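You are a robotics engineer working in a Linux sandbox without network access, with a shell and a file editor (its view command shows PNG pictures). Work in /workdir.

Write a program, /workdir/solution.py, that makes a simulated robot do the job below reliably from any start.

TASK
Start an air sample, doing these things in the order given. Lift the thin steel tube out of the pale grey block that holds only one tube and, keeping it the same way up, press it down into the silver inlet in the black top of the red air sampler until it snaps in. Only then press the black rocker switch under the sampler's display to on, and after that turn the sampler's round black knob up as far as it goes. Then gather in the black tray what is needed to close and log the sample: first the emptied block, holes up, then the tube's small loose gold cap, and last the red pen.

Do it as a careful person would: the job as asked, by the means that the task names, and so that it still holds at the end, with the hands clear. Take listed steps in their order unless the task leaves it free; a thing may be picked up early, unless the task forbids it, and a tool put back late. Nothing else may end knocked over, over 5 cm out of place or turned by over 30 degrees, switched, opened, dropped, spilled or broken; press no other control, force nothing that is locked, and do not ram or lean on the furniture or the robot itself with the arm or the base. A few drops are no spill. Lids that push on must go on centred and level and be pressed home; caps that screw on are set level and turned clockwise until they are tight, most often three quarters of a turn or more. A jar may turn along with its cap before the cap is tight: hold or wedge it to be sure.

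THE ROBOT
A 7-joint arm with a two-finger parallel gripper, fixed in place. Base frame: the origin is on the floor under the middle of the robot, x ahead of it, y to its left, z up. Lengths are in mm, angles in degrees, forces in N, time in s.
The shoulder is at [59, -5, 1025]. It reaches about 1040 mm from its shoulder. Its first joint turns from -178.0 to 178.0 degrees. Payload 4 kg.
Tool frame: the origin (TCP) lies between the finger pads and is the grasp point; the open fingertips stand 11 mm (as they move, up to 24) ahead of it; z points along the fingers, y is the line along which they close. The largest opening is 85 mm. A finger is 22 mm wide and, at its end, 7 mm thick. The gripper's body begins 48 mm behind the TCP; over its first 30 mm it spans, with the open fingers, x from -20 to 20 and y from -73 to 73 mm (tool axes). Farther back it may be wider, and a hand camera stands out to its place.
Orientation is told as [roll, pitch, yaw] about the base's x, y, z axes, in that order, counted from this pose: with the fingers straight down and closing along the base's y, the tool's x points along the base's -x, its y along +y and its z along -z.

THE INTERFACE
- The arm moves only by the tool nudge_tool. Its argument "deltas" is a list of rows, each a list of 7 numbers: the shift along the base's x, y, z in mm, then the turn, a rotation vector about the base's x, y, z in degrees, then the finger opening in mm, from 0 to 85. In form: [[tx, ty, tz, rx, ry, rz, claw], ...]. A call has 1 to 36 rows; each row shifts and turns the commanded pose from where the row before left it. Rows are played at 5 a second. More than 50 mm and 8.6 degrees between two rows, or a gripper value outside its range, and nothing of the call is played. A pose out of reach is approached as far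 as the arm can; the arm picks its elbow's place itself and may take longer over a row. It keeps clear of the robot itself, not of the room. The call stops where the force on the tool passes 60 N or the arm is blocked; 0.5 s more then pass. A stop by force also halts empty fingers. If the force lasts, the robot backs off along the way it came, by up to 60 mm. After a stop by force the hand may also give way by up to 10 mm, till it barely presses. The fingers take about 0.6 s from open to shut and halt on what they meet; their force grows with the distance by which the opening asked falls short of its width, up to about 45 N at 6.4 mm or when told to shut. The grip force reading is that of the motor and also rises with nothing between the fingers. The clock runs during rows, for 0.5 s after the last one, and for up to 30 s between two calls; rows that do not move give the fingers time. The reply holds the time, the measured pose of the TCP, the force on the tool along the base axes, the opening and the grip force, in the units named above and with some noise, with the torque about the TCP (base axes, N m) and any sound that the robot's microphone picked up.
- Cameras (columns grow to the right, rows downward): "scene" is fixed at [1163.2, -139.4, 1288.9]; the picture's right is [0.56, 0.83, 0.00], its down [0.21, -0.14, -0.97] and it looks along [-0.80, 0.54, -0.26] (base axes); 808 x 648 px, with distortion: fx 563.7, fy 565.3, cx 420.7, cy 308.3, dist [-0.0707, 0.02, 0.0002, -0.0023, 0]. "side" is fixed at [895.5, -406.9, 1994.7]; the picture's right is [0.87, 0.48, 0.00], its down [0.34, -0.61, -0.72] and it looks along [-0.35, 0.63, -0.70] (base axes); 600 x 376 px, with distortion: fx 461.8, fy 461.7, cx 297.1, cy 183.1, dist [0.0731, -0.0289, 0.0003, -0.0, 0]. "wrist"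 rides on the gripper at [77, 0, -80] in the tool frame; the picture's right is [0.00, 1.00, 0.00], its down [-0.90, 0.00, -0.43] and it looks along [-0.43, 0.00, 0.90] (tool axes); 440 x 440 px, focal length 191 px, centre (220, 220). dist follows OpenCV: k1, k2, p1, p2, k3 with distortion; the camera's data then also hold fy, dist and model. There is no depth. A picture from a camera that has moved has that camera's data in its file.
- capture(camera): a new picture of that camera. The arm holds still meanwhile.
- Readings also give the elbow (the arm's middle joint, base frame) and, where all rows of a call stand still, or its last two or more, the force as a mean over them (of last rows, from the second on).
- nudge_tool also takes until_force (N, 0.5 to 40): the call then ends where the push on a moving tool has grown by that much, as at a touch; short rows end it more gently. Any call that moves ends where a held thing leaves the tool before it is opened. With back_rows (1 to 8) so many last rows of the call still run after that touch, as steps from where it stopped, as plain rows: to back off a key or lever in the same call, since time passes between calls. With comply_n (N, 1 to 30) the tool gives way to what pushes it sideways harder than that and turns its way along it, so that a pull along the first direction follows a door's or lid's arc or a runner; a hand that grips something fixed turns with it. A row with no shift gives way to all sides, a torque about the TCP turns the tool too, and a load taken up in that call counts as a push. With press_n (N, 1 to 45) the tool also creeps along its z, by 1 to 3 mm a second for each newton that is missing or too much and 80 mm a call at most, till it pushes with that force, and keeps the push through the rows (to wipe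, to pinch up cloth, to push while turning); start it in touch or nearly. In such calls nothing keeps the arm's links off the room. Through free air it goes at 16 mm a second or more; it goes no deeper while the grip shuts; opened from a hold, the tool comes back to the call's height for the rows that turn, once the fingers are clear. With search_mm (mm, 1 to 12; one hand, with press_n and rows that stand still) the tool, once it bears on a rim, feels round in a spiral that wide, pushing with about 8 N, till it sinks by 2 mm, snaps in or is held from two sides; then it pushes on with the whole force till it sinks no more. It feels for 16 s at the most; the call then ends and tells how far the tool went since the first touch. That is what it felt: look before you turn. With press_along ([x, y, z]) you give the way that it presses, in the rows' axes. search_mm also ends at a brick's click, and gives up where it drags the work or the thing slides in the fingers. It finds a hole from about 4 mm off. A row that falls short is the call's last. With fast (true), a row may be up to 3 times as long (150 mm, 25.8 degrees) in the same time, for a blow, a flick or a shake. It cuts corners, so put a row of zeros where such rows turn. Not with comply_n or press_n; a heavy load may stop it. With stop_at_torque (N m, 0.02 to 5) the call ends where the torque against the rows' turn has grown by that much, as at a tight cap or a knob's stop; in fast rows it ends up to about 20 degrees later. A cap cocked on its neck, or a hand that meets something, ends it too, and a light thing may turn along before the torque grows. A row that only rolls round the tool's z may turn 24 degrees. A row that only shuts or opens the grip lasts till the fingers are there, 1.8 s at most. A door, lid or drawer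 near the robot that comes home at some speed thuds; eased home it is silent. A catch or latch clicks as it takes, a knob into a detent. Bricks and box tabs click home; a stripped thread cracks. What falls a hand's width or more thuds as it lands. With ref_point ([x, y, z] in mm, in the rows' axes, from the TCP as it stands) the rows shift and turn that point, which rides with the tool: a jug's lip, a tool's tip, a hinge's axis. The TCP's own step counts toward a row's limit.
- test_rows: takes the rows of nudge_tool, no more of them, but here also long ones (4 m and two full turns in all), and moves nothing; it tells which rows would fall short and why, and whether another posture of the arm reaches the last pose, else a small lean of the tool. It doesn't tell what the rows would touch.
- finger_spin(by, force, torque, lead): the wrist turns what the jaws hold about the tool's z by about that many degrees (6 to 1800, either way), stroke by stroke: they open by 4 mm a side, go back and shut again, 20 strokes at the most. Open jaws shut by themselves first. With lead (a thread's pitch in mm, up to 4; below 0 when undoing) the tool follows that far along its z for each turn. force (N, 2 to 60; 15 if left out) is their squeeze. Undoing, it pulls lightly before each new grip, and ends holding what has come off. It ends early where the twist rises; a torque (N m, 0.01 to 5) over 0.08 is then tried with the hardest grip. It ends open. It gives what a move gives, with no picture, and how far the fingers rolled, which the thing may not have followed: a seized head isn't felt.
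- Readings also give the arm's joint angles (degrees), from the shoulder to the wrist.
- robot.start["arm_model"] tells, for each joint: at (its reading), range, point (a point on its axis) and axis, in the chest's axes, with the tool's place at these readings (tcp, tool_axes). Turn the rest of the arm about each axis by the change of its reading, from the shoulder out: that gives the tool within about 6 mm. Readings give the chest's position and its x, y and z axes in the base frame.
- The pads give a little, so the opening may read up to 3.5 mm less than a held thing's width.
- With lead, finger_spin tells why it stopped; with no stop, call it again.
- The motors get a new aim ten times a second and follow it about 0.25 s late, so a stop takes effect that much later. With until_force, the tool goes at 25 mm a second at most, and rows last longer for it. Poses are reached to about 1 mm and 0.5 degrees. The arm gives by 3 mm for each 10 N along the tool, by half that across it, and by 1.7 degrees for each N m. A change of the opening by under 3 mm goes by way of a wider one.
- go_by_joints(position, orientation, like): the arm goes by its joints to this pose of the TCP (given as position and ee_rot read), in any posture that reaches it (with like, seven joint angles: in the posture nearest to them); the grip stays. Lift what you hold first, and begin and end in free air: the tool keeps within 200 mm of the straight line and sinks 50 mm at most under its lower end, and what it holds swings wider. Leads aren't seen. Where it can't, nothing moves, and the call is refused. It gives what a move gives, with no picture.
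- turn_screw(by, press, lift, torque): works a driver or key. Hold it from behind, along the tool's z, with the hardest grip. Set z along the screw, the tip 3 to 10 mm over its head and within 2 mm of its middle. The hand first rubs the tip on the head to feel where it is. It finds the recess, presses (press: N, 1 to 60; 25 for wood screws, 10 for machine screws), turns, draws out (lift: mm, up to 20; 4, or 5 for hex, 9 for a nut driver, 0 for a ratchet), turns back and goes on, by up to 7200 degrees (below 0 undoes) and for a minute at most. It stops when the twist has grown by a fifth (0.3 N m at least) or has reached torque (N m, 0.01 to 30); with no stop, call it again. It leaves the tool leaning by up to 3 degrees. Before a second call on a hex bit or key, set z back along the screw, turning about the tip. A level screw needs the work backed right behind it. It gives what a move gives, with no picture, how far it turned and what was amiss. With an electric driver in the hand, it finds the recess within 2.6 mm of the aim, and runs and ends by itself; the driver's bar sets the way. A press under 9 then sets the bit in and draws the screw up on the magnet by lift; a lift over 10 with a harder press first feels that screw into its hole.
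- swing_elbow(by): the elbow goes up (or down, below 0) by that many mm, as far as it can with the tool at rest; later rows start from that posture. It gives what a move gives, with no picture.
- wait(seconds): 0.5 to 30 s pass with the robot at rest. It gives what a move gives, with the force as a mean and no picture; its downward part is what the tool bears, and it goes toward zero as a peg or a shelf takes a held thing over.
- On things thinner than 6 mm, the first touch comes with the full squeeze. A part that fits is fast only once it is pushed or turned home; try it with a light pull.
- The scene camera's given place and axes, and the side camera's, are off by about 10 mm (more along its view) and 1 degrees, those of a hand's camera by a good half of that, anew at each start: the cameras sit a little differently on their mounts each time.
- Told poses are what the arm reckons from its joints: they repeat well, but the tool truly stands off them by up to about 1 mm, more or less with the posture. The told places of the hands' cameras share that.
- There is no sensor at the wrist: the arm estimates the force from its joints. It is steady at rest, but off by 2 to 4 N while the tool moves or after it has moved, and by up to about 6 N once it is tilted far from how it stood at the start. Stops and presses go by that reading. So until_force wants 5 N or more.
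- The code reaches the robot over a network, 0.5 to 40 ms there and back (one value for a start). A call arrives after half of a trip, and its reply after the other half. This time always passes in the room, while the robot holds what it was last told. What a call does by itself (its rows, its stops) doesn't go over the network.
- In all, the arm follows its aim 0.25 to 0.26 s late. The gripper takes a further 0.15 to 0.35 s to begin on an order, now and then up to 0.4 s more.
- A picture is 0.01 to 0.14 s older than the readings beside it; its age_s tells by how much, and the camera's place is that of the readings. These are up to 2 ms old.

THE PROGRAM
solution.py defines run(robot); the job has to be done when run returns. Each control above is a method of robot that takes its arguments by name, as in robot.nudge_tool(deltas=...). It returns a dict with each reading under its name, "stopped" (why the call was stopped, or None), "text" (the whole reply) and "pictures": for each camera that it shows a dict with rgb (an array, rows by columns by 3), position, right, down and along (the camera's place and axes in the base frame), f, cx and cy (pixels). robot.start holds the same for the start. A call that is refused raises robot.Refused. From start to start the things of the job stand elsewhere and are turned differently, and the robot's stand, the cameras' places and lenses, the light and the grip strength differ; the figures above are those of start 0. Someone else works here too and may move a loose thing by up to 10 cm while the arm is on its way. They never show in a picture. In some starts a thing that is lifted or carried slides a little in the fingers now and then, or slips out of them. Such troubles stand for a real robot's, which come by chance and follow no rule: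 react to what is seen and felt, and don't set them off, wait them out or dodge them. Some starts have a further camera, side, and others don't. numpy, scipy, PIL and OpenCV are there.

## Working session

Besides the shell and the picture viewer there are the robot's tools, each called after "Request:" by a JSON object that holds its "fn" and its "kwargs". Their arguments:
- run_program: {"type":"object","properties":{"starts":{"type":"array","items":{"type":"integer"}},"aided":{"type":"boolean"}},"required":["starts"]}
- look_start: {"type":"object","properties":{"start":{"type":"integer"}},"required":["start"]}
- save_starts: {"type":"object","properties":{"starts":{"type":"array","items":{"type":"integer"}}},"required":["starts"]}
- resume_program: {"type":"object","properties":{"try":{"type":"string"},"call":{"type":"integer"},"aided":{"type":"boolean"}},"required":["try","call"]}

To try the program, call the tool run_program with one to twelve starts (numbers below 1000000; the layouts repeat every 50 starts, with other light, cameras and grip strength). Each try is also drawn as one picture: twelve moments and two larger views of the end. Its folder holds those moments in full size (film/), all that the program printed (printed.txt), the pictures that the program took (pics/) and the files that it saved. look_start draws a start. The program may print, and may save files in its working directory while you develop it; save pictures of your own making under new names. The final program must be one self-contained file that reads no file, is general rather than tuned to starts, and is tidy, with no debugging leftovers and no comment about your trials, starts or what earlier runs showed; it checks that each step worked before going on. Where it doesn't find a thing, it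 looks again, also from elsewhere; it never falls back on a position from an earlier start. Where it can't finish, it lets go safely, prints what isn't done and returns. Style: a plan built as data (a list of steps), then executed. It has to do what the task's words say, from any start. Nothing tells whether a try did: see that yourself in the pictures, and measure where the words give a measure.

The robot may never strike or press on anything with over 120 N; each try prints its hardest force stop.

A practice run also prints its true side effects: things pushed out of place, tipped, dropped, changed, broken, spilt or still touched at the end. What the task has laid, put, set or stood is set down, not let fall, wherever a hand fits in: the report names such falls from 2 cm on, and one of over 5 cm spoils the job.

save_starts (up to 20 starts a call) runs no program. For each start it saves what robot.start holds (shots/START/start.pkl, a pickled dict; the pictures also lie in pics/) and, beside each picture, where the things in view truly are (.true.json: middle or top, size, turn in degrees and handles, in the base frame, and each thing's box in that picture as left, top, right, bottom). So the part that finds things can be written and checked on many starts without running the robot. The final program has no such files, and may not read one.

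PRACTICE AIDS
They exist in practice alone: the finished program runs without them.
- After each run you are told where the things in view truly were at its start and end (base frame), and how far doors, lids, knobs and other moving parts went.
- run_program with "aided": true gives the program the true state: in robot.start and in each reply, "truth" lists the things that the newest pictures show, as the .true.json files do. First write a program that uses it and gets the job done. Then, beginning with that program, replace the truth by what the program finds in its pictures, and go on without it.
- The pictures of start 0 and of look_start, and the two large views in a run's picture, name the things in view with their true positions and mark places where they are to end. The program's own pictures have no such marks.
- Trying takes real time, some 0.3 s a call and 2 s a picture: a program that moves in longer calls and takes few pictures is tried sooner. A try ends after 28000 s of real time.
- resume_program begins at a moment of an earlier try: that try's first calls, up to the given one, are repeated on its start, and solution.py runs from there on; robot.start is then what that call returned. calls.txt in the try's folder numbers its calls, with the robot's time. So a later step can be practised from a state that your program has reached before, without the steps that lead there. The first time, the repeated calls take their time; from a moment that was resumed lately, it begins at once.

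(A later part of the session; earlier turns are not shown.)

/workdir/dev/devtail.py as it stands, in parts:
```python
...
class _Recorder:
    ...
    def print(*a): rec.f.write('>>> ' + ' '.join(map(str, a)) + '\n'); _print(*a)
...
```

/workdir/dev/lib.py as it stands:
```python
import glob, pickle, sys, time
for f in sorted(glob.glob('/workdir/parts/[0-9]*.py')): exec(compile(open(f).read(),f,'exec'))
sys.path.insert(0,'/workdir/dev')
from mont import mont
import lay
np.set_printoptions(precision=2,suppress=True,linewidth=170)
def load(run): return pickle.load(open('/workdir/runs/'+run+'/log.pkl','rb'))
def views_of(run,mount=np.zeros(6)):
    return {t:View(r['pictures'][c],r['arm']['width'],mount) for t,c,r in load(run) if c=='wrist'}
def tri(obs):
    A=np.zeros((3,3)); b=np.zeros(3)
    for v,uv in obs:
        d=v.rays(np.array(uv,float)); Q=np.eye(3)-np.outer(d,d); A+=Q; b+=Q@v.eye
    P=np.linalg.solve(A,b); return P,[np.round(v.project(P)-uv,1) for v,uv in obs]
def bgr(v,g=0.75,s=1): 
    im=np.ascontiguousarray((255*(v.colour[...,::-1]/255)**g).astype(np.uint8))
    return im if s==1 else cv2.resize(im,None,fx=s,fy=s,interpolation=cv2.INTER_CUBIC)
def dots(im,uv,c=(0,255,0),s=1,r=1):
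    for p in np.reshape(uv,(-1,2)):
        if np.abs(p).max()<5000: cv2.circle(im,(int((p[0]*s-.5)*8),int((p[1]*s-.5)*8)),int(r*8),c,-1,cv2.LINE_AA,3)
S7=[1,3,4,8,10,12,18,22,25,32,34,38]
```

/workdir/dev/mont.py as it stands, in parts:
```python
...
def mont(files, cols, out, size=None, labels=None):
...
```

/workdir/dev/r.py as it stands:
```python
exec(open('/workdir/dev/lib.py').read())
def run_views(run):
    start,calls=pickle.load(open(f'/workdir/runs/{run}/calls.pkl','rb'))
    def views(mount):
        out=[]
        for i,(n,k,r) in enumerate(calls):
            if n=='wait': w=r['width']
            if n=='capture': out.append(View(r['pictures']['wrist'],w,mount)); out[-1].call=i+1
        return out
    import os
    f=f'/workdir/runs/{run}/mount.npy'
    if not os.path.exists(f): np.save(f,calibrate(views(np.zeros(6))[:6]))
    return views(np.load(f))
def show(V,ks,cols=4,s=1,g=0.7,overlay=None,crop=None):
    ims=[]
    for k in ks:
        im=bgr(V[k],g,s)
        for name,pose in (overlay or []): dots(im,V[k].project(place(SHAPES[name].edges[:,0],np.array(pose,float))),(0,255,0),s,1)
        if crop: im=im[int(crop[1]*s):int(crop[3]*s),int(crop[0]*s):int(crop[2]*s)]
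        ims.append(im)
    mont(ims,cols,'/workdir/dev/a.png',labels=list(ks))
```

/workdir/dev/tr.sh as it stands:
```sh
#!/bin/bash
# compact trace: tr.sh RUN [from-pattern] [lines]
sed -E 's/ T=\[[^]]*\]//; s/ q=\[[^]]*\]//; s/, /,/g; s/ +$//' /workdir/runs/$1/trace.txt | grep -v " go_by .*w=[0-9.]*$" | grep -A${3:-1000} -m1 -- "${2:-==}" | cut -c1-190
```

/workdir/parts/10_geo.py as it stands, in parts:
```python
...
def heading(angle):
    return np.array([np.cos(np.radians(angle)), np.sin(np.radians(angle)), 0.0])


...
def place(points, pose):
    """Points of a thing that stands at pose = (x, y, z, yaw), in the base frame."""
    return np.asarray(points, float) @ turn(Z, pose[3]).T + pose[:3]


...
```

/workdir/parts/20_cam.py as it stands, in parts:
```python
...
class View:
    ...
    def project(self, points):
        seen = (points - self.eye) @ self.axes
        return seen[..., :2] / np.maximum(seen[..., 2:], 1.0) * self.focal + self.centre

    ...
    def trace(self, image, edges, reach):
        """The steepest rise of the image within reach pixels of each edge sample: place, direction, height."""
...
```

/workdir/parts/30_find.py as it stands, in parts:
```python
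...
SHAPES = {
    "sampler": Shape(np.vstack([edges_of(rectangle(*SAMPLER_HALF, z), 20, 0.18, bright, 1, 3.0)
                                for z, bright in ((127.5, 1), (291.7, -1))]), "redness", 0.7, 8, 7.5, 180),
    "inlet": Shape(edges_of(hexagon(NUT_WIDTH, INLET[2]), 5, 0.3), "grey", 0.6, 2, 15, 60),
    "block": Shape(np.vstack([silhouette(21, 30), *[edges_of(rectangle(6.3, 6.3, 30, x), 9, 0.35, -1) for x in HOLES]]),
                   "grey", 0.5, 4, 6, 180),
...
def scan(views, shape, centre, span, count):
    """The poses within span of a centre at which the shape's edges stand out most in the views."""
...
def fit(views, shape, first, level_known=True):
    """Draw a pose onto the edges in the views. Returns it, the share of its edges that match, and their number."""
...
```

Request:
{"fn": "run_program", "kwargs": {"starts": [4,53,55,60,64,71,73,75,79,81,88,89]}}

```text
start 4: the program ran to its end; ended at 549 s after 295 calls; force stops 0; side effects: none; picture: runs/022_start4/film.png
truly, at the start (base frame, mm): air sampler middle [457.0, 482.0, 1025.0], turned 157.0 degrees; sampler switch middle [539.0, 545.0, 1026.0], turned to -11.0 degrees (shut -11.0, open 11.0); flow knob middle [458.0, 584.0, 1026.0], turned to -0.0 degrees (shut 0.0, open 180.0); tube block middle [218.0, 598.0, 867.0], turned -60.0 degrees; black tray top [569.0, 127.0, 854.0], turned -140.0 degrees; tube cap middle [262.0, 445.0, 858.0], turned -45.0 degrees; pen middle [284.0, 351.0, 857.0], turned 65.0 degrees; black tray middle [569.0, 127.0, 877.0], turned -140.0 degrees
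truly, at the end (base frame, mm): air sampler middle [448.0, 504.0, 1025.0], turned 157.0 degrees; sampler switch middle [530.0, 568.0, 1027.0], turned to 11.0 degrees (shut -11.0, open 11.0); flow knob middle [448.0, 606.0, 1026.0], turned to 180.0 degrees (shut 0.0, open 180.0); tube block middle [545.0, 151.0, 871.0], turned -140.0 degrees; black tray top [569.0, 127.0, 854.0], turned -140.0 degrees; tube cap middle [495.0, 68.0, 862.0], turned -119.0 degrees; pen middle [591.0, 95.0, 861.0], turned 40.0 degrees
truly, parts that move: sampler switch turns from -11 (shut) to 11 (open) degrees: -11 at the start, -11 to 11 on the way, 11 at the end; flow knob turns from 0 (shut) to 180 (open) degrees: -0 at the start, -0 to 180 on the way, 180 at the end; record drawer slides from 0 (shut) to 360 (open) mm: 0 at the start, 0 to 0 on the way, 0 at the end; safety drawer slides from 0 (shut) to 360 (open) mm: 0 at the start, 0 to 0 on the way, 0 at the end; sample drawer slides from 0 (shut) to 360 (open) mm: 0 at the start, 0 to 0 on the way, 0 at the end; lab balance tare button slides from 0 (shut) to 2 (open) mm: -0 at the start, -0 to -0 on the way, -0 at the end; lab balance side door slides from 0 (shut) to 108 (open) mm: 0 at the start, 0 to 0 on the way, 0 at the end
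The job is done.

start 53: the program ran to its end; ended at 637 s after 335 calls; force stops 0; side effects: none; picture: runs/022_start53/film.png
truly, at the start (base frame, mm): air sampler middle [407.0, 582.0, 1025.0], turned 155.0 degrees; sampler switch middle [491.0, 644.0, 1026.0], turned to -11.0 degrees (shut -11.0, open 11.0); flow knob middle [411.0, 684.0, 1026.0], turned to -0.0 degrees (shut 0.0, open 180.0); tube block middle [28.0, 695.0, 867.0], turned 118.0 degrees; black tray top [460.0, 226.0, 854.0], turned 140.0 degrees; tube cap middle [226.0, 481.0, 858.0], turned -45.0 degrees; pen middle [300.0, 450.0, 857.0], turned -42.0 degrees; black tray middle [460.0, 226.0, 877.0], turned 140.0 degrees
truly, at the end (base frame, mm): air sampler middle [390.0, 597.0, 1025.0], turned 156.0 degrees; sampler switch middle [473.0, 660.0, 1027.0], turned to 11.0 degrees (shut -11.0, open 11.0); flow knob middle [392.0, 699.0, 1026.0], turned to 179.9 degrees (shut 0.0, open 180.0); tube block middle [415.0, 263.0, 871.0], turned 50.0 degrees; black tray top [460.0, 226.0, 854.0], turned 140.0 degrees; tube cap middle [527.0, 168.0, 862.0], turned -49.0 degrees; pen middle [469.0, 218.0, 861.0], turned -130.0 degrees
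truly, parts that move: sampler switch turns from -11 (shut) to 11 (open) degrees: -11 at the start, -11 to 11 on the way, 11 at the end; flow knob turns from 0 (shut) to 180 (open) degrees: -0 at the start, -0 to 180 on the way, 179.9 at the end; lab balance tare button slides from 0 (shut) to 2 (open) mm: -0 at the start, -0 to -0 on the way, -0 at the end
The job is done.

start 55: the program ran to its end; ended at 992 s after 579 calls; force stops 0; side effects: none; picture: runs/022_start55/film.png
truly, at the start (base frame, mm): air sampler middle [423.0, 631.0, 1025.0], turned -169.0 degrees; sampler switch middle [454.0, 730.0, 1026.0], turned to -11.0 degrees (shut -11.0, open 11.0); flow knob middle [366.0, 716.0, 1026.0], turned to -0.0 degrees (shut 0.0, open 180.0); tube block middle [8.0, 583.0, 867.0], turned -146.0 degrees; black tray top [455.0, 124.0, 854.0], turned -55.0 degrees; tube cap middle [191.0, 445.0, 858.0], turned -45.0 degrees; pen middle [257.0, 288.0, 857.0], turned -69.0 degrees; black tray middle [455.0, 124.0, 877.0], turned -55.0 degrees
truly, at the end (base frame, mm): air sampler middle [407.0, 639.0, 1025.0], turned -166.0 degrees; sampler switch middle [433.0, 740.0, 1027.0], turned to 11.0 degrees (shut -11.0, open 11.0); flow knob middle [345.0, 720.0, 1026.0], turned to 180.0 degrees (shut 0.0, open 180.0); tube block middle [423.0, 171.0, 871.0], turned -145.0 degrees; black tray top [455.0, 124.0, 854.0], turned -55.0 degrees; tube cap middle [507.0, 51.0, 862.0], turned -57.0 degrees; pen middle [462.0, 113.0, 861.0], turned -145.0 degrees; black tray middle [455.0, 124.0, 877.0], turned -55.0 degrees
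truly, parts that move: sampler switch turns from -11 (shut) to 11 (open) degrees: -11 at the start, -11 to 11 on the way, 11 at the end; flow knob turns from 0 (shut) to 180 (open) degrees: -0 at the start, -0 to 180 on the way, 180 at the end; safety drawer slides from 0 (shut) to 360 (open) mm: 0 at the start, 0 to 0 on the way, 0 at the end; record drawer slides from 0 (shut) to 360 (open) mm: 0 at the start, 0 to 0 on the way, 0 at the end; lab balance tare button slides from 0 (shut) to 2 (open) mm: -0 at the start, -0 to -0 on the way, -0 at the end; lab balance side door slides from 0 (shut) to 108 (open) mm: 0 at the start, 0 to 0 on the way, 0 at the end; sample drawer slides from 0 (shut) to 360 (open) mm: 0 at the start, 0 to 0 on the way, 0 at the end; cloth drawer slides from 0 (shut) to 360 (open) mm: 0 at the start, 0 to 0 on the way, 0 at the end
The job is done.

start 60: the program ran to its end; ended at 704 s after 376 calls; force stops 0; side effects: none; picture: runs/022_start60/film.png
truly, at the start (base frame, mm): air sampler middle [336.0, 626.0, 1025.0], turned 110.0 degrees; sampler switch middle [438.0, 610.0, 1026.0], turned to -11.0 degrees (shut -11.0, open 11.0); flow knob middle [411.0, 696.0, 1026.0], turned to -0.0 degrees (shut 0.0, open 180.0); tube block middle [69.0, 769.0, 867.0], turned 15.0 degrees; black tray top [475.0, 202.0, 854.0], turned -144.0 degrees; tube cap middle [226.0, 481.0, 858.0], turned -45.0 degrees; pen middle [410.0, 376.0, 857.0], turned -162.0 degrees; black tray middle [475.0, 202.0, 877.0], turned -144.0 degrees
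truly, at the end (base frame, mm): air sampler middle [342.0, 631.0, 1025.0], turned 109.0 degrees; sampler switch middle [445.0, 614.0, 1027.0], turned to 11.0 degrees (shut -11.0, open 11.0); flow knob middle [418.0, 700.0, 1026.0], turned to 180.0 degrees (shut 0.0, open 180.0); tube block middle [455.0, 228.0, 871.0], turned 34.0 degrees; black tray top [475.0, 202.0, 854.0], turned -144.0 degrees; tube cap middle [546.0, 255.0, 862.0], turned -146.0 degrees; pen middle [497.0, 175.0, 861.0], turned -145.0 degrees
truly, parts that move: sampler switch turns from -11 (shut) to 11 (open) degrees: -11 at the start, -11 to 11 on the way, 11 at the end; flow knob turns from 0 (shut) to 180 (open) degrees: -0 at the start, -0 to 180 on the way, 180 at the end; safety drawer slides from 0 (shut) to 360 (open) mm: 0 at the start, 0 to 0 on the way, 0 at the end; record drawer slides from 0 (shut) to 360 (open) mm: 0 at the start, 0 to 0 on the way, 0 at the end; sample drawer slides from 0 (shut) to 360 (open) mm: 0 at the start, 0 to 0 on the way, 0 at the end; lab balance tare button slides from 0 (shut) to 2 (open) mm: -0 at the start, -0 to -0 on the way, -0 at the end; lab balance side door slides from 0 (shut) to 108 (open) mm: 0 at the start, 0 to 0 on the way, 0 at the end
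put the cap in the tray: the way is no longer open
The job is done.

start 64: the program ran to its end; ended at 561 s after 313 calls; force stops 0; side effects: none; picture: runs/022_start64/film.png
truly, at the start (base frame, mm): air sampler middle [394.0, 484.0, 1025.0], turned 124.0 degrees; sampler switch middle [498.0, 494.0, 1026.0], turned to -11.0 degrees (shut -11.0, open 11.0); flow knob middle [449.0, 570.0, 1026.0], turned to -0.0 degrees (shut 0.0, open 180.0); tube block middle [85.0, 663.0, 867.0], turned 17.0 degrees; black tray top [542.0, 99.0, 854.0], turned 147.0 degrees; tube cap middle [191.0, 445.0, 858.0], turned -45.0 degrees; pen middle [234.0, 329.0, 857.0], turned 108.0 degrees; black tray middle [542.0, 99.0, 877.0], turned 147.0 degrees
truly, at the end (base frame, mm): air sampler middle [409.0, 489.0, 1025.0], turned 124.0 degrees; sampler switch middle [513.0, 499.0, 1027.0], turned to 11.0 degrees (shut -11.0, open 11.0); flow knob middle [465.0, 575.0, 1026.0], turned to 180.0 degrees (shut 0.0, open 180.0); tube block middle [524.0, 73.0, 871.0], turned 147.0 degrees; black tray top [538.0, 102.0, 854.0], turned 148.0 degrees; tube cap middle [460.0, 151.0, 862.0], turned -44.0 degrees; pen middle [563.0, 132.0, 861.0], turned 147.0 degrees
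truly, parts that move: sampler switch turns from -11 (shut) to 11 (open) degrees: -11 at the start, -11 to 11 on the way, 11 at the end; flow knob turns from 0 (shut) to 180 (open) degrees: -0 at the start, -0 to 180 on the way, 180 at the end; lab balance tare button slides from 0 (shut) to 2 (open) mm: -0 at the start, -0 to -0 on the way, -0 at the end; lab balance side door slides from 0 (shut) to 108 (open) mm: 0 at the start, 0 to 0 on the way, 0 at the end
put the cap in the tray: the way is no longer open
The job is done.

start 71: the program ran to its end; ended at 1409 s after 930 calls; force stops 0; side effects: none; picture: runs/022_start71/film.png
truly, at the start (base frame, mm): air sampler middle [381.0, 632.0, 1025.0], turned 101.0 degrees; sampler switch middle [480.0, 601.0, 1026.0], turned to -11.0 degrees (shut -11.0, open 11.0); flow knob middle [465.0, 690.0, 1026.0], turned to -0.0 degrees (shut 0.0, open 180.0); tube block middle [27.0, 689.0, 867.0], turned 17.0 degrees; black tray top [640.0, 136.0, 854.0], turned -141.0 degrees; tube cap middle [226.0, 481.0, 858.0], turned -45.0 degrees; pen middle [334.0, 264.0, 857.0], turned 21.0 degrees; black tray middle [640.0, 136.0, 877.0], turned -141.0 degrees
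truly, at the end (base frame, mm): air sampler middle [393.0, 634.0, 1025.0], turned 102.0 degrees; sampler switch middle [493.0, 603.0, 1027.0], turned to 11.0 degrees (shut -11.0, open 11.0); flow knob middle [477.0, 692.0, 1026.0], turned to 180.0 degrees (shut 0.0, open 180.0); tube block middle [621.0, 164.0, 871.0], turned 38.0 degrees; black tray top [640.0, 136.0, 854.0], turned -141.0 degrees; tube cap middle [570.0, 81.0, 862.0], turned -64.0 degrees; pen middle [668.0, 107.0, 862.0], turned 38.0 degrees; sorbent tube middle [408.0, 637.0, 1246.0], turned 33.0 degrees
truly, parts that move: sampler switch turns from -11 (shut) to 11 (open) degrees: -11 at the start, -11 to 11 on the way, 11 at the end; flow knob turns from 0 (shut) to 180 (open) degrees: -0 at the start, -0 to 180 on the way, 180 at the end; lab balance tare button slides from 0 (shut) to 2 (open) mm: -0 at the start, -0 to -0 on the way, -0 at the end; safety drawer slides from 0 (shut) to 360 (open) mm: 0 at the start, 0 to 0 on the way, 0 at the end; record drawer slides from 0 (shut) to 360 (open) mm: 0 at the start, 0 to 0 on the way, 0 at the end; lab balance side door slides from 0 (shut) to 108 (open) mm: 0 at the start, 0 to 0 on the way, 0 at the end; sample drawer slides from 0 (shut) to 360 (open) mm: 0 at the start, 0 to 0 on the way, 0 at the end
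put the pen in the tray: not found: pen
put the pen in the tray: not found: pen
put the pen in the tray: not found: pen
put the pen in the tray: not found: pen
put the pen in the tray: the pen is not where it was
put the pen in the tray: not found: pen
put the pen in the tray: not found: pen
put the pen in the tray: not found: pen
Not done: put the pen in the tray; take the hand clear

start 73: the program ran to its end; ended at 560 s after 312 calls; force stops 0; side effects: none; picture: runs/022_start73/film.png
truly, at the start (base frame, mm): air sampler middle [450.0, 676.0, 1025.0], turned 76.0 degrees; sampler switch middle [526.0, 605.0, 1026.0], turned to -11.0 degrees (shut -11.0, open 11.0); flow knob middle [551.0, 691.0, 1026.0], turned to -0.0 degrees (shut 0.0, open 180.0); tube block middle [150.0, 680.0, 867.0], turned -115.0 degrees; black tray top [523.0, 223.0, 854.0], turned 125.0 degrees; tube cap middle [262.0, 516.0, 858.0], turned -45.0 degrees; pen middle [300.0, 417.0, 857.0], turned 178.0 degrees; black tray middle [523.0, 223.0, 877.0], turned 125.0 degrees
truly, at the end (base frame, mm): air sampler middle [459.0, 679.0, 1025.0], turned 75.0 degrees; sampler switch middle [534.0, 606.0, 1027.0], turned to 11.0 degrees (shut -11.0, open 11.0); flow knob middle [560.0, 693.0, 1026.0], turned to 180.0 degrees (shut 0.0, open 180.0); tube block middle [490.0, 270.0, 871.0], turned -145.0 degrees; black tray top [524.0, 221.0, 854.0], turned 125.0 degrees; tube cap middle [577.0, 147.0, 862.0], turned -64.0 degrees; pen middle [532.0, 212.0, 861.0], turned -145.0 degrees
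truly, parts that move: sampler switch turns from -11 (shut) to 11 (open) degrees: -11 at the start, -11 to 11 on the way, 11 at the end; flow knob turns from 0 (shut) to 180 (open) degrees: -0 at the start, -0 to 180 on the way, 180 at the end; lab balance tare button slides from 0 (shut) to 2 (open) mm: -0 at the start, -0 to -0 on the way, -0 at the end; lab balance side door slides from 0 (shut) to 108 (open) mm: 0 at the start, 0 to 0 on the way, 0 at the end
The job is done.

start 75: the program ran to its end; ended at 493 s after 250 calls; force stops 0; side effects: none; picture: runs/022_start75/film.png
truly, at the start (base frame, mm): air sampler middle [656.0, 150.0, 1025.0], turned 93.0 degrees; sampler switch middle [749.0, 105.0, 1026.0], turned to -11.0 degrees (shut -11.0, open 11.0); flow knob middle [748.0, 195.0, 1026.0], turned to -0.0 degrees (shut 0.0, open 180.0); tube block middle [436.0, 444.0, 867.0], turned 18.0 degrees; black tray top [425.0, -228.0, 854.0], turned -58.0 degrees; tube cap middle [450.0, 180.0, 858.0], turned -90.0 degrees; pen middle [444.0, 58.0, 857.0], turned -119.0 degrees; black tray middle [425.0, -228.0, 877.0], turned -58.0 degrees; petri dish middle [640.0, -140.0, 859.0], turned -90.0 degrees; ink pad middle [820.0, -80.0, 860.0], turned -90.0 degrees; lab balance tare button middle [761.0, -380.0, 913.0], slid to -0.0 (shut 0.0, open 2.0)
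truly, at the end (base frame, mm): air sampler middle [667.0, 143.0, 1025.0], turned 92.0 degrees; sampler switch middle [760.0, 96.0, 1027.0], turned to 11.0 degrees (shut -11.0, open 11.0); flow knob middle [759.0, 186.0, 1026.0], turned to 180.0 degrees (shut 0.0, open 180.0); tube block middle [399.0, -245.0, 871.0], turned -58.0 degrees; black tray top [425.0, -228.0, 854.0], turned -58.0 degrees; tube cap middle [378.0, -149.0, 862.0], turned -148.0 degrees; pen middle [459.0, -207.0, 861.0], turned 122.0 degrees; sorbent tube middle [682.0, 143.0, 1246.0], turned 99.0 degrees
truly, parts that move: sampler switch turns from -11 (shut) to 11 (open) degrees: -11 at the start, -11 to 11 on the way, 11 at the end; flow knob turns from 0 (shut) to 180 (open) degrees: -0 at the start, -0 to 180 on the way, 180 at the end; lab balance tare button slides from 0 (shut) to 2 (open) mm: -0 at the start, -0 to -0 on the way, -0 at the end; lab balance side door slides from 0 (shut) to 108 (open) mm: 0 at the start, 0 to 0 on the way, 0 at the end; sample drawer slides from 0 (shut) to 360 (open) mm: 0 at the start, 0 to 0 on the way, 0 at the end; record drawer slides from 0 (shut) to 360 (open) mm: 0 at the start, 0 to 0 on the way, 0 at the end
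The job is done.

start 79: the program ran to its end; ended at 536 s after 282 calls; force stops 0; side effects: none; picture: runs/022_start79/film.png
truly, at the start (base frame, mm): air sampler middle [362.0, 568.0, 1025.0], turned 115.0 degrees; sampler switch middle [465.0, 561.0, 1026.0], turned to -11.0 degrees (shut -11.0, open 11.0); flow knob middle [430.0, 644.0, 1026.0], turned to -0.0 degrees (shut 0.0, open 180.0); tube block middle [75.0, 659.0, 867.0], turned -16.0 degrees; black tray top [537.0, 112.0, 854.0], turned -49.0 degrees; tube cap middle [191.0, 445.0, 858.0], turned -45.0 degrees; pen middle [417.0, 303.0, 857.0], turned -123.0 degrees; black tray middle [537.0, 112.0, 877.0], turned -49.0 degrees; beaker of silica gel middle [863.0, 99.0, 899.0], turned -45.0 degrees
truly, at the end (base frame, mm): air sampler middle [378.0, 577.0, 1025.0], turned 114.0 degrees; sampler switch middle [481.0, 569.0, 1027.0], turned to 11.0 degrees (shut -11.0, open 11.0); flow knob middle [447.0, 652.0, 1026.0], turned to 180.0 degrees (shut 0.0, open 180.0); tube block middle [515.0, 89.0, 871.0], turned -49.0 degrees; black tray top [539.0, 110.0, 854.0], turned -49.0 degrees; tube cap middle [599.0, 43.0, 862.0], turned -51.0 degrees; pen middle [569.0, 141.0, 860.0], turned 131.0 degrees
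truly, parts that move: sampler switch turns from -11 (shut) to 11 (open) degrees: -11 at the start, -11 to 11 on the way, 11 at the end; flow knob turns from 0 (shut) to 180 (open) degrees: -0 at the start, -0 to 180 on the way, 180 at the end; lab balance tare button slides from 0 (shut) to 2 (open) mm: -0 at the start, -0 to -0 on the way, -0 at the end; lab balance side door slides from 0 (shut) to 108 (open) mm: 0 at the start, 0 to 0 on the way, 0 at the end
The job is done.

start 81: the program ran to its end; ended at 663 s after 355 calls; force stops 0; side effects: none; picture: runs/022_start81/film.png
truly, at the start (base frame, mm): air sampler middle [445.0, 618.0, 1025.0], turned 172.0 degrees; sampler switch middle [507.0, 702.0, 1026.0], turned to -11.0 degrees (shut -11.0, open 11.0); flow knob middle [418.0, 717.0, 1026.0], turned to -0.0 degrees (shut 0.0, open 180.0); tube block middle [65.0, 697.0, 867.0], turned 23.0 degrees; black tray top [602.0, 161.0, 854.0], turned 43.0 degrees; tube cap middle [226.0, 481.0, 858.0], turned -45.0 degrees; pen middle [304.0, 457.0, 857.0], turned 74.0 degrees; black tray middle [602.0, 161.0, 877.0], turned 43.0 degrees
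truly, at the end (base frame, mm): air sampler middle [428.0, 632.0, 1025.0], turned 173.0 degrees; sampler switch middle [489.0, 716.0, 1027.0], turned to 11.0 degrees (shut -11.0, open 11.0); flow knob middle [400.0, 730.0, 1026.0], turned to 179.2 degrees (shut 0.0, open 180.0); tube block middle [582.0, 187.0, 871.0], turned 43.0 degrees; black tray top [602.0, 161.0, 854.0], turned 43.0 degrees; pen middle [632.0, 130.0, 860.0], turned 43.0 degrees
truly, parts that move: sampler switch turns from -11 (shut) to 11 (open) degrees: -11 at the start, -11 to 11 on the way, 11 at the end; flow knob turns from 0 (shut) to 180 (open) degrees: -0 at the start, -0 to 180 on the way, 179.2 at the end; lab balance tare button slides from 0 (shut) to 2 (open) mm: -0 at the start, -0 to -0 on the way, -0 at the end; lab balance side door slides from 0 (shut) to 108 (open) mm: 0 at the start, 0 to 0 on the way, 0 at the end
The job is done.

start 88: the program ran to its end; ended at 506 s after 258 calls; force stops 0; side effects: none; picture: runs/022_start88/film.png
truly, at the start (base frame, mm): air sampler middle [727.0, 164.0, 1025.0], turned 63.0 degrees; sampler switch middle [786.0, 78.0, 1026.0], turned to -11.0 degrees (shut -11.0, open 11.0); flow knob middle [829.0, 157.0, 1026.0], turned to -0.0 degrees (shut 0.0, open 180.0); tube block middle [465.0, 547.0, 867.0], turned 15.0 degrees; black tray top [448.0, -192.0, 854.0], turned -69.0 degrees; tube cap middle [450.0, 180.0, 858.0], turned -90.0 degrees; pen middle [409.0, 91.0, 857.0], turned 114.0 degrees; black tray middle [448.0, -192.0, 877.0], turned -69.0 degrees; petri dish middle [640.0, -140.0, 859.0], turned -90.0 degrees; ink pad middle [820.0, -80.0, 860.0], turned -90.0 degrees
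truly, at the end (base frame, mm): air sampler middle [743.0, 155.0, 1025.0], turned 63.0 degrees; sampler switch middle [802.0, 69.0, 1027.0], turned to 11.0 degrees (shut -11.0, open 11.0); flow knob middle [845.0, 148.0, 1026.0], turned to 180.0 degrees (shut 0.0, open 180.0); tube block middle [426.0, -139.0, 871.0], turned 21.0 degrees; black tray top [448.0, -192.0, 854.0], turned -69.0 degrees; tube cap middle [480.0, -273.0, 862.0], turned -68.0 degrees; pen middle [453.0, -203.0, 861.0], turned -158.0 degrees; sorbent tube middle [757.0, 148.0, 1246.0], turned 51.0 degrees
truly, parts that move: sampler switch turns from -11 (shut) to 11 (open) degrees: -11 at the start, -11 to 11 on the way, 11 at the end; flow knob turns from 0 (shut) to 180 (open) degrees: -0 at the start, -0 to 180 on the way, 180 at the end; lab balance tare button slides from 0 (shut) to 2 (open) mm: -0 at the start, -0 to -0 on the way, -0 at the end; lab balance side door slides from 0 (shut) to 108 (open) mm: 0 at the start, 0 to 0 on the way, 0 at the end
The job is done.

start 89: the program ran to its end; ended at 503 s after 267 calls; force stops 0; side effects: none; picture: runs/022_start89/film.png
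truly, at the start (base frame, mm): air sampler middle [780.0, 177.0, 1025.0], turned 166.0 degrees; sampler switch middle [851.0, 253.0, 1026.0], turned to -11.0 degrees (shut -11.0, open 11.0); flow knob middle [764.0, 278.0, 1026.0], turned to -0.0 degrees (shut 0.0, open 180.0); tube block middle [526.0, 504.0, 867.0], turned 15.0 degrees; black tray top [478.0, -136.0, 854.0], turned 9.0 degrees; tube cap middle [500.0, 180.0, 858.0], turned -90.0 degrees; pen middle [540.0, 61.0, 857.0], turned -176.0 degrees; black tray middle [478.0, -136.0, 877.0], turned 9.0 degrees; petri dish middle [690.0, -140.0, 859.0], turned -90.0 degrees
truly, at the end (base frame, mm): air sampler middle [776.0, 183.0, 1025.0], turned 166.0 degrees; sampler switch middle [847.0, 259.0, 1027.0], turned to 11.0 degrees (shut -11.0, open 11.0); flow knob middle [760.0, 284.0, 1026.0], turned to 179.9 degrees (shut 0.0, open 180.0); tube block middle [473.0, -103.0, 871.0], turned 9.0 degrees; black tray top [478.0, -136.0, 854.0], turned 9.0 degrees; tube cap middle [567.0, -121.0, 862.0], turned -80.0 degrees; pen middle [485.0, -171.0, 861.0], turned -171.0 degrees; black tray middle [478.0, -136.0, 877.0], turned 9.0 degrees
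truly, parts that move: sampler switch turns from -11 (shut) to 11 (open) degrees: -11 at the start, -11 to 11 on the way, 11 at the end; flow knob turns from 0 (shut) to 180 (open) degrees: -0 at the start, -0 to 179.9 on the way, 179.9 at the end; record drawer slides from 0 (shut) to 360 (open) mm: 0 at the start, 0 to 0 on the way, 0 at the end; lab balance tare button slides from 0 (shut) to 2 (open) mm: -0 at the start, -0 to -0 on the way, -0 at the end; sample drawer slides from 0 (shut) to 360 (open) mm: 0 at the start, 0 to 0 on the way, 0 at the end; lab balance side door slides from 0 (shut) to 108 (open) mm: 0 at the start, 0 to 0 on the way, 0 at the end; safety drawer slides from 0 (shut) to 360 (open) mm: 0 at the start, 0 to 0 on the way, 0 at the end
The job is done.
```

```bash
cd /workdir && dev/tr.sh 022_start71 "== put the pen" 24; for s in 4 53 55 60 64 71 73 75 79 81 88 89; do echo "$s: $(grep -E '^==|picture' runs/022_start$s/trace.txt | awk '/^==/{if(n)printf "%s ",c; n=1;c=0} /picture/{c++} END{printf "%s",c}') | $(grep '\.\.\. tray' runs/022_start$s/trace.txt | cut -c10- | tr '\n' ';')"; done; dev/tr.sh 022_start64 "== put the block" 45
```

```text
== put the pen in the tray
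324 nudge 2 t=600.1 p=[326.6,264.1,982.6] F=[-1.1,-0.8,-1.0] w=31.7
-- gather_way ('pen',Grip(side=0,tilt=0,lean=0,spot=14,opening=32),(0,-38,0),0,0)
326 picture 46
327 nudge 22 t=606.1 p=[324.4,264.1,877.5] F=[-1.4,-0.7,-1.4] w=31.7
329 picture 47
330 nudge 2 t=608.6 p=[324.4,264.0,877.5] F=[-1.4,-1.0,-1.4] w=9.9
331 nudge 7 t=610.6 p=[324.4,263.7,949.8] F=[-1.8,-1.7,-0.9] w=9.9
332 nudge 13 t=613.7 p=[657.6,105.2,951.4] F=[-1.8,-1.5,-1.1] w=9.9
334 picture 48
335 nudge 9 t=617.2 p=[657.4,104.1,911.8] F=[-1.7,0.2,-1.3] w=9.9
336 nudge 21 t=621.0 p=[657.4,104.5,880.7] F=[-0.2,-0.2,0.7] w=9.9  stopped in row 16: the force on the tool changed by as much as was asked; the commanded pose now lies on the r
337 nudge 2 t=622.3 p=[657.4,104.5,880.7] F=[-0.4,-0.4,-0.3] w=24.0
338 nudge 8 t=624.4 p=[658.6,103.5,991.8] F=[-1.3,-0.7,-0.6] w=24.0
340 picture 49
... tray pen False 1.0 29
342 nudge 6 t=627.2 p=[539.5,20.6,1044.2] F=[0.2,1.4,-0.8] w=24.0
344 picture 50
349 picture 51
353 picture 52
357 picture 53
364 picture 54
366 nudge 12 t=673.1 p=[387.7,-28.9,1279.2] F=[-1.5,-0.6,-1.2] w=24.0
368 picture 55
370 nudge 7 t=676.0 p=[330.5,188.8,1278.9] F=[-0.5,-1.6,-0.5] w=24.0
4: 6 4 6 1 5 4 4 5 4 0 | block True 0.97 28;cap False 0.95 19;pen True 0.9 26;
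53: 6 4 6 1 5 4 15 3 4 0 | block False 0.83 25;cap True 0.96 22;pen True 0.85 23;
55: 6 15 6 1 4 29 4 3 15 0 | block True 0.68 19;cap True 1.0 22;pen True 0.46 12;
60: 5 4 6 1 5 4 9 4 4 0 | block True 0.59 17;cap True 0.71 12;pen True 0.86 24;
64: 6 6 6 1 6 4 4 6 4 0 | block True 0.97 28;cap False 0.83 20;pen True 0.72 21;
71: 6 4 6 1 5 4 15 5 136 | block False 0.9 27;cap False 0.74 17;pen False 1.0 29;pen False 1.0 29;
73: 6 4 6 1 5 4 15 3 4 0 | block False 0.82 23;cap True 0.68 15;pen True 0.74 20;
75: 6 4 6 1 5 4 4 3 4 0 | block True 0.79 23;cap True 0.86 19;pen True 0.76 22;
79: 5 4 6 1 6 4 4 3 4 0 | block True 0.87 26;cap True 1.0 23;pen True 0.96 26;
81: 6 6 6 1 5 6 6 5 4 0 | block False 0.93 28;cap False 0.96 23;pen True 0.9 26;
88: 6 4 6 1 5 4 4 3 4 0 | block True 0.93 26;cap True 0.79 19;pen True 0.77 20;
89: 6 4 6 1 5 4 6 3 4 0 | block False 0.63 19;cap True 0.95 20;pen True 1.0 27;
== put the block in the tray
241 nudge 2 t=441.9 p=[83.5,664.5,987.0] F=[-0.6,-0.7,0.4] w=62.4
-- gather_way ('block',Grip(side=180,tilt=0,lean=0,spot=0,opening=62),(0,32,0),0,0)
243 picture 29
244 nudge 22 t=448.1 p=[86.3,664.4,881.7] F=[1.1,-0.6,0.0] w=62.4
246 picture 30
247 nudge 2 t=451.1 p=[86.0,664.4,882.0] F=[1.2,-1.1,-0.3] w=42.1
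248 nudge 7 t=453.0 p=[85.9,664.6,953.3] F=[0.1,-0.5,-1.2] w=42.1
249 nudge 27 t=458.9 p=[526.0,72.2,956.5] F=[-0.1,-0.8,-2.3] w=42.1
251 picture 31
252 nudge 9 t=462.3 p=[526.0,73.2,916.6] F=[-0.7,-1.0,0.1] w=42.1
253 nudge 21 t=465.7 p=[526.4,72.7,889.1] F=[-0.7,-0.9,0.7] w=42.1  stopped in row 14: the force on the tool changed by as much as was asked; the commanded pose now lies on the r
254 nudge 2 t=467.0 p=[526.4,72.7,889.1] F=[-0.4,-0.6,0.4] w=56.9
255 nudge 8 t=469.1 p=[523.2,73.4,996.5] F=[0.1,-0.6,0.0] w=56.9
257 picture 32
... tray block True 0.97 28
   sampler=[422.6,498.2,852.0,124.4] tray=[541.6,100.3,852.0,147.5] block=[527.0,72.8,856.0,147.2] cap=[190.3,445.4,852.0,27.6] pen=[238.4,308.7,852.0,107.9]
== put the cap in the tray
259 nudge 18 t=474.7 p=[188.9,445.8,983.3] F=[0.5,-0.7,0.4] w=56.9
260 nudge 2 t=476.2 p=[188.5,445.7,983.5] F=[0.3,-0.9,0.6] w=35.5
-- gather_way ('cap',Grip(side=60,tilt=0,lean=0,spot=0,opening=36),(90,0,30),180,0)
262 picture 33
>>> put the cap in the tray: the way is no longer open
264 nudge 5 t=479.0 p=[189.6,447.4,984.2] F=[0.6,-1.7,-0.1] w=35.5
265 nudge 2 t=480.0 p=[189.3,447.4,984.2] F=[0.6,-1.8,0.0] w=35.5
-- gather_way ('cap',Grip(side=0,tilt=0,lean=0,spot=0,opening=36),(90,0,30),240,0)
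267 picture 34
268 nudge 22 t=486.0 p=[189.2,447.3,878.1] F=[-1.1,-1.3,0.1] w=35.5
269 nudge 2 t=487.4 p=[189.2,447.3,878.1] F=[-1.3,-1.2,0.0] w=12.9
270 nudge 7 t=489.3 p=[189.3,446.7,950.6] F=[0.5,-1.8,-0.2] w=12.9
271 nudge 15 t=492.8 p=[464.9,149.6,951.7] F=[0.3,-0.9,0.3] w=12.9
273 picture 35
274 nudge 9 t=496.2 p=[465.2,150.0,911.6] F=[-0.2,-1.4,-0.1] w=12.9
275 nudge 21 t=499.8 p=[464.4,149.5,881.5] F=[-0.6,-0.8,1.1] w=12.9  stopped in row 15: the force on the tool changed by as much as was asked; the commanded pose now lies on the r
276 nudge 2 t=501.1 p=[464.5,149.4,881.8] F=[0.0,-1.4,1.0] w=26.9
277 nudge 8 t=503.3 p=[466.0,149.1,992.7] F=[-0.5,-1.7,-0.3] w=26.9
279 picture 36
... tray cap False 0.83 20
281 nudge 6 t=506.3 p=[372.9,54.7,1044.6] F=[-1.0,-2.2,1.5] w=26.9
283 picture 37
285 nudge 8 t=509.6 p=[334.8,160.2,1044.0] F=[-0.5,-1.7,0.0] w=26.9
287 picture 38
   sampler=[422.6,498.2,852.0,124.4] tray=[541.6,100.3,852.0,147.5] block=[527.0,72.8,856.0,147.2] cap=[462.5,153.3,856.0,0.8] pen=[238.4,308.7,852.0,107.9]
== put the pen in the tray
295 nudge 2 t=532.5 p=[234.4,322.1,983.3] F=[-0.1,-0.7,-0.5] w=32.0
-- gather_way ('pen',Grip(side=180,tilt=0,lean=0,spot=14,opening=32),(0,-38,0),0,0)
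```

```bash
cd /workdir && python - <<'E'
exec(open('/workdir/dev/r.py').read())
V=run_views('022_start71'); W=run_views('022_start73'); U=run_views('022_start55')
print([ (v.call) for v in U[6:22]])
pen=np.r_[np.array([668,107,856.])-heading(38)*21.6,38]
for k in (49,50,51,52):
    print(k,[np.round(x,2) for x in fit([V[k]],SHAPES['pen'],pen)])
ims=[bgr(V[k],0.7,1) for k in (49,50,51)]
import re
tr=open('runs/022_start73/trace.txt').read()
k=int(re.findall(r'picture (\d+)\n\.\.\. tray block',tr)[0]); ims+=[bgr(W[j],0.7,1) for j in (k,k+1,k+2)]
blk=np.array([490,270,856.,35])
for j in range(k,k+5): print(j,[np.round(x,2) for x in fit([W[j]],SHAPES['block'],blk)])
mont(ims,3,'dev/a.png')
E
```

```text
[37, 49, 73, 83, 102, 106, 113, 117, 128, 137, 141, 148, 155, 159, 163, 167]
49 [array([646.25,  96.24, 856.  ,  37.6 ]), np.float64(0.77), np.int64(17)]
50 [array([646.5 ,  97.38, 856.  ,  37.31]), np.float64(1.0), np.int64(22)]
51 [array([647.51,  97.86, 856.  ,  38.18]), np.float64(0.82), np.int64(18)]
52 [array([646.96,  97.63, 856.  ,  37.03]), np.float64(0.86), np.int64(19)]
29 [array([489.35, 270.94, 856.  ,  35.03]), np.float64(1.0), np.int64(48)]
30 [array([489.54, 271.74, 856.  ,  35.08]), np.float64(0.95), np.int64(41)]
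31 [array([490.3 , 270.04, 856.  ,  35.01]), np.float64(0.88), np.int64(38)]
32 [array([489.42, 271.25, 856.  ,  35.03]), np.float64(1.0), np.int64(48)]
33 [array([490.19, 271.67, 856.  ,  35.08]), np.float64(0.98), np.int64(42)]
```

View /workdir/dev/a.png

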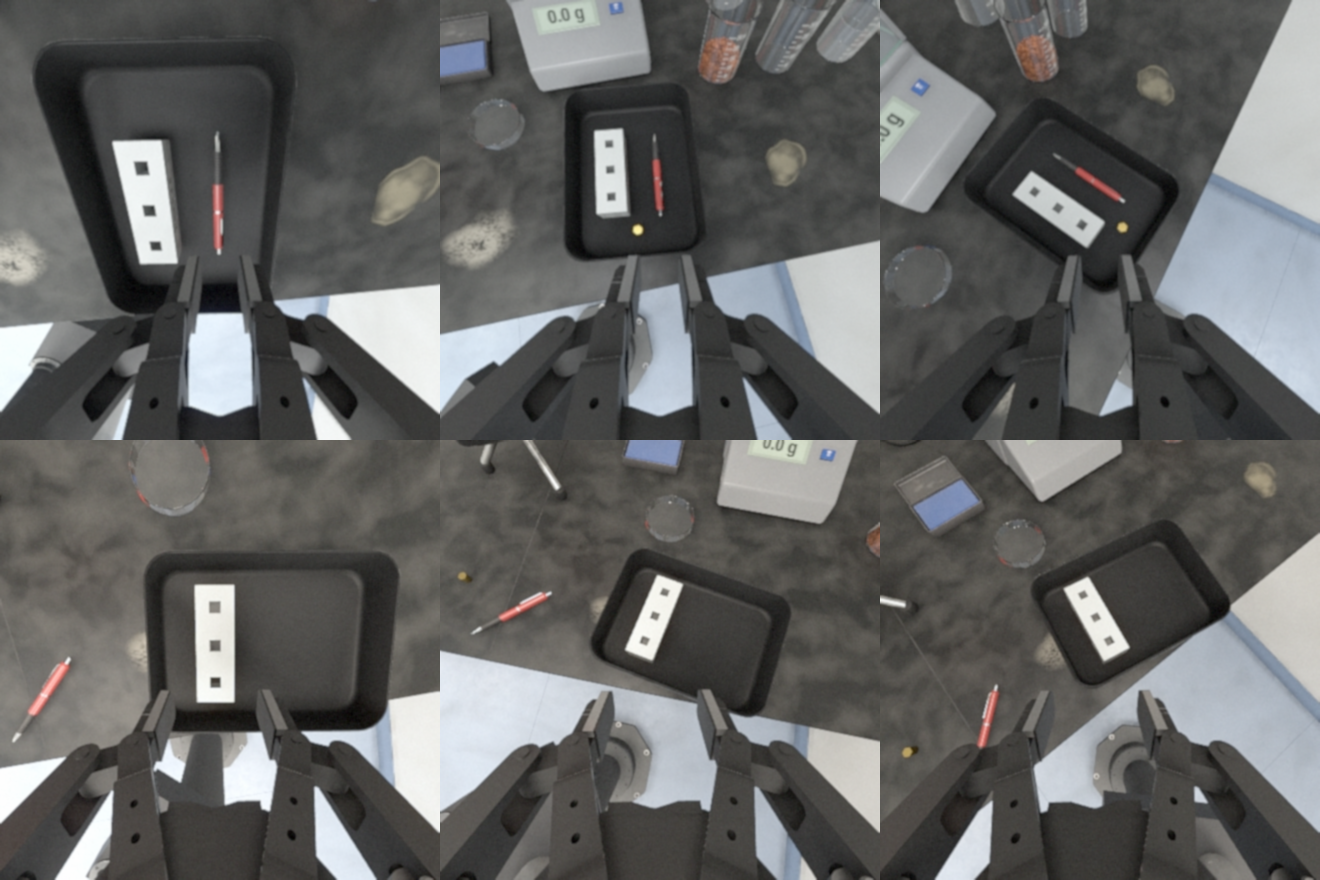

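```bash
cd /workdir && dev/tr.sh 022_start55 "== bring" 400 | grep -E "picture|^--|^==|^   " | head -24 | tr '\n' ';'; echo; python - <<'E'
exec(open('/workdir/dev/r.py').read())
U=run_views('022_start55')
import re
tr=open('runs/022_start55/trace.txt').read()
near=np.array([424.,615,852,0])
for ks in ([6,7],[8,9],[8,9,10],[8,9,10,11,12],[8],[9],[10],[11],[12]):
    vs=[U[k] for k in ks]; sh=SHAPES['sampler']
    print(ks,[(p.round(1).tolist(),round(s,2),int(m)) for p,s,m in [fit(vs,sh,p) for p in scan(vs,sh,near,160,2)]],len(sh.edges))
k=int(re.findall(r'picture (\d+)\n\.\.\. tray pen',tr)[0]); tray=np.array([455,124,852,-55.])
for j in range(k,k+7): print(j,[np.round(x,2) for x in fit([U[j]],SHAPES['tray'],tray)])
ims=[bgr(U[j],0.7,1) for j in (8,9,10,k,k+1,k+2)]
for im,j in zip(ims[3:],(k,k+1,k+2)): dots(im,U[j].project(place(SHAPES['tray'].edges[:,0],tray)),(0,255,0),1,1)
mont(ims,3,'dev/a.png')
E
```

```text
== bring the sampler's controls within reach;37 picture 6;49 picture 7;-- nut_way (np.float64(30.0),240,55);73 picture 8;83 picture 9;-- nut_way (np.float64(33.63236877078427),180,55);102 picture 10;106 picture 11;113 picture 12;117 picture 13;128 picture 14;137 picture 15;141 picture 16;148 picture 17;155 picture 18;159 picture 19;163 picture 20;   sampler=[415.7,650.3,852.0,252.8] tray=[454.0,122.6,852.0,125.1] block=[9.2,583.4,852.0,214.2] cap=[191.9,445.3,852.0,-11.5] pen=[250.9,307.1,852.0,290.9];== press the tube into the inlet;167 picture 21;174 picture 22;-- tube_way (80,20,0,0.5);185 picture 23;
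[6, 7] [([419.1, 645.7, 852.0, 10.9], np.float64(1.0), 34), ([488.4, 657.5, 852.0, 9.3], np.float64(0.3), 16)] 68
[8, 9] [([415.9, 649.7, 852.0, 40.2], np.float64(0.98), 47), ([351.3, 684.0, 852.0, 128.3], np.float64(0.35), 19)] 68
[8, 9, 10] [([415.9, 649.6, 852.0, 40.3], np.float64(0.61), 50), ([288.4, 455.0, 852.0, 21.3], np.float64(0.03), 1)] 68
[8, 9, 10, 11, 12] [([418.2, 648.9, 852.0, 72.9], np.float64(0.39), 59), ([283.6, 459.1, 852.0, 10.0], np.float64(0.1), 7)] 68
[8] [([416.3, 650.0, 852.0, 40.2], np.float64(0.97), 33), ([348.9, 632.3, 852.0, 128.6], np.float64(0.29), 10)] 68
[9] [([392.0, 631.1, 852.0, 130.3], np.float64(0.8), 16), ([304.0, 455.0, 852.0, 7.5], np.float64(0.06), 1)] 68
[10] [([418.9, 648.8, 852.0, 72.7], np.float64(0.91), 31), ([498.0, 609.3, 852.0, 178.6], np.float64(0.29), 5)] 68
[11] [([415.1, 647.6, 852.0, 73.0], np.float64(0.97), 33), ([394.7, 577.4, 852.0, 74.8], np.float64(0.31), 10)] 68
[12] [([407.8, 622.4, 852.0, 162.8], np.float64(0.8), 16), ([480.4, 632.4, 852.0, 75.4], np.float64(0.43), 6)] 68
71 [array([453.97, 121.99, 852.  , -56.09]), np.float64(0.46), np.int64(12)]
72 [array([453.87, 120.29, 852.  , -55.  ]), np.float64(0.94), np.int64(30)]
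73 [array([450.96, 123.91, 852.  , -54.56]), np.float64(0.97), np.int64(32)]
74 [array([453.86, 123.  , 852.  , -54.85]), np.float64(0.94), np.int64(29)]
75 [array([453.94, 118.44, 852.  , -54.66]), np.float64(0.75), np.int64(24)]
76 [array([450.34, 125.37, 852.  , -54.58]), np.float64(1.0), np.int64(27)]
77 [array([454.  , 123.22, 852.  , -55.  ]), np.float64(1.0), np.int64(27)]
```

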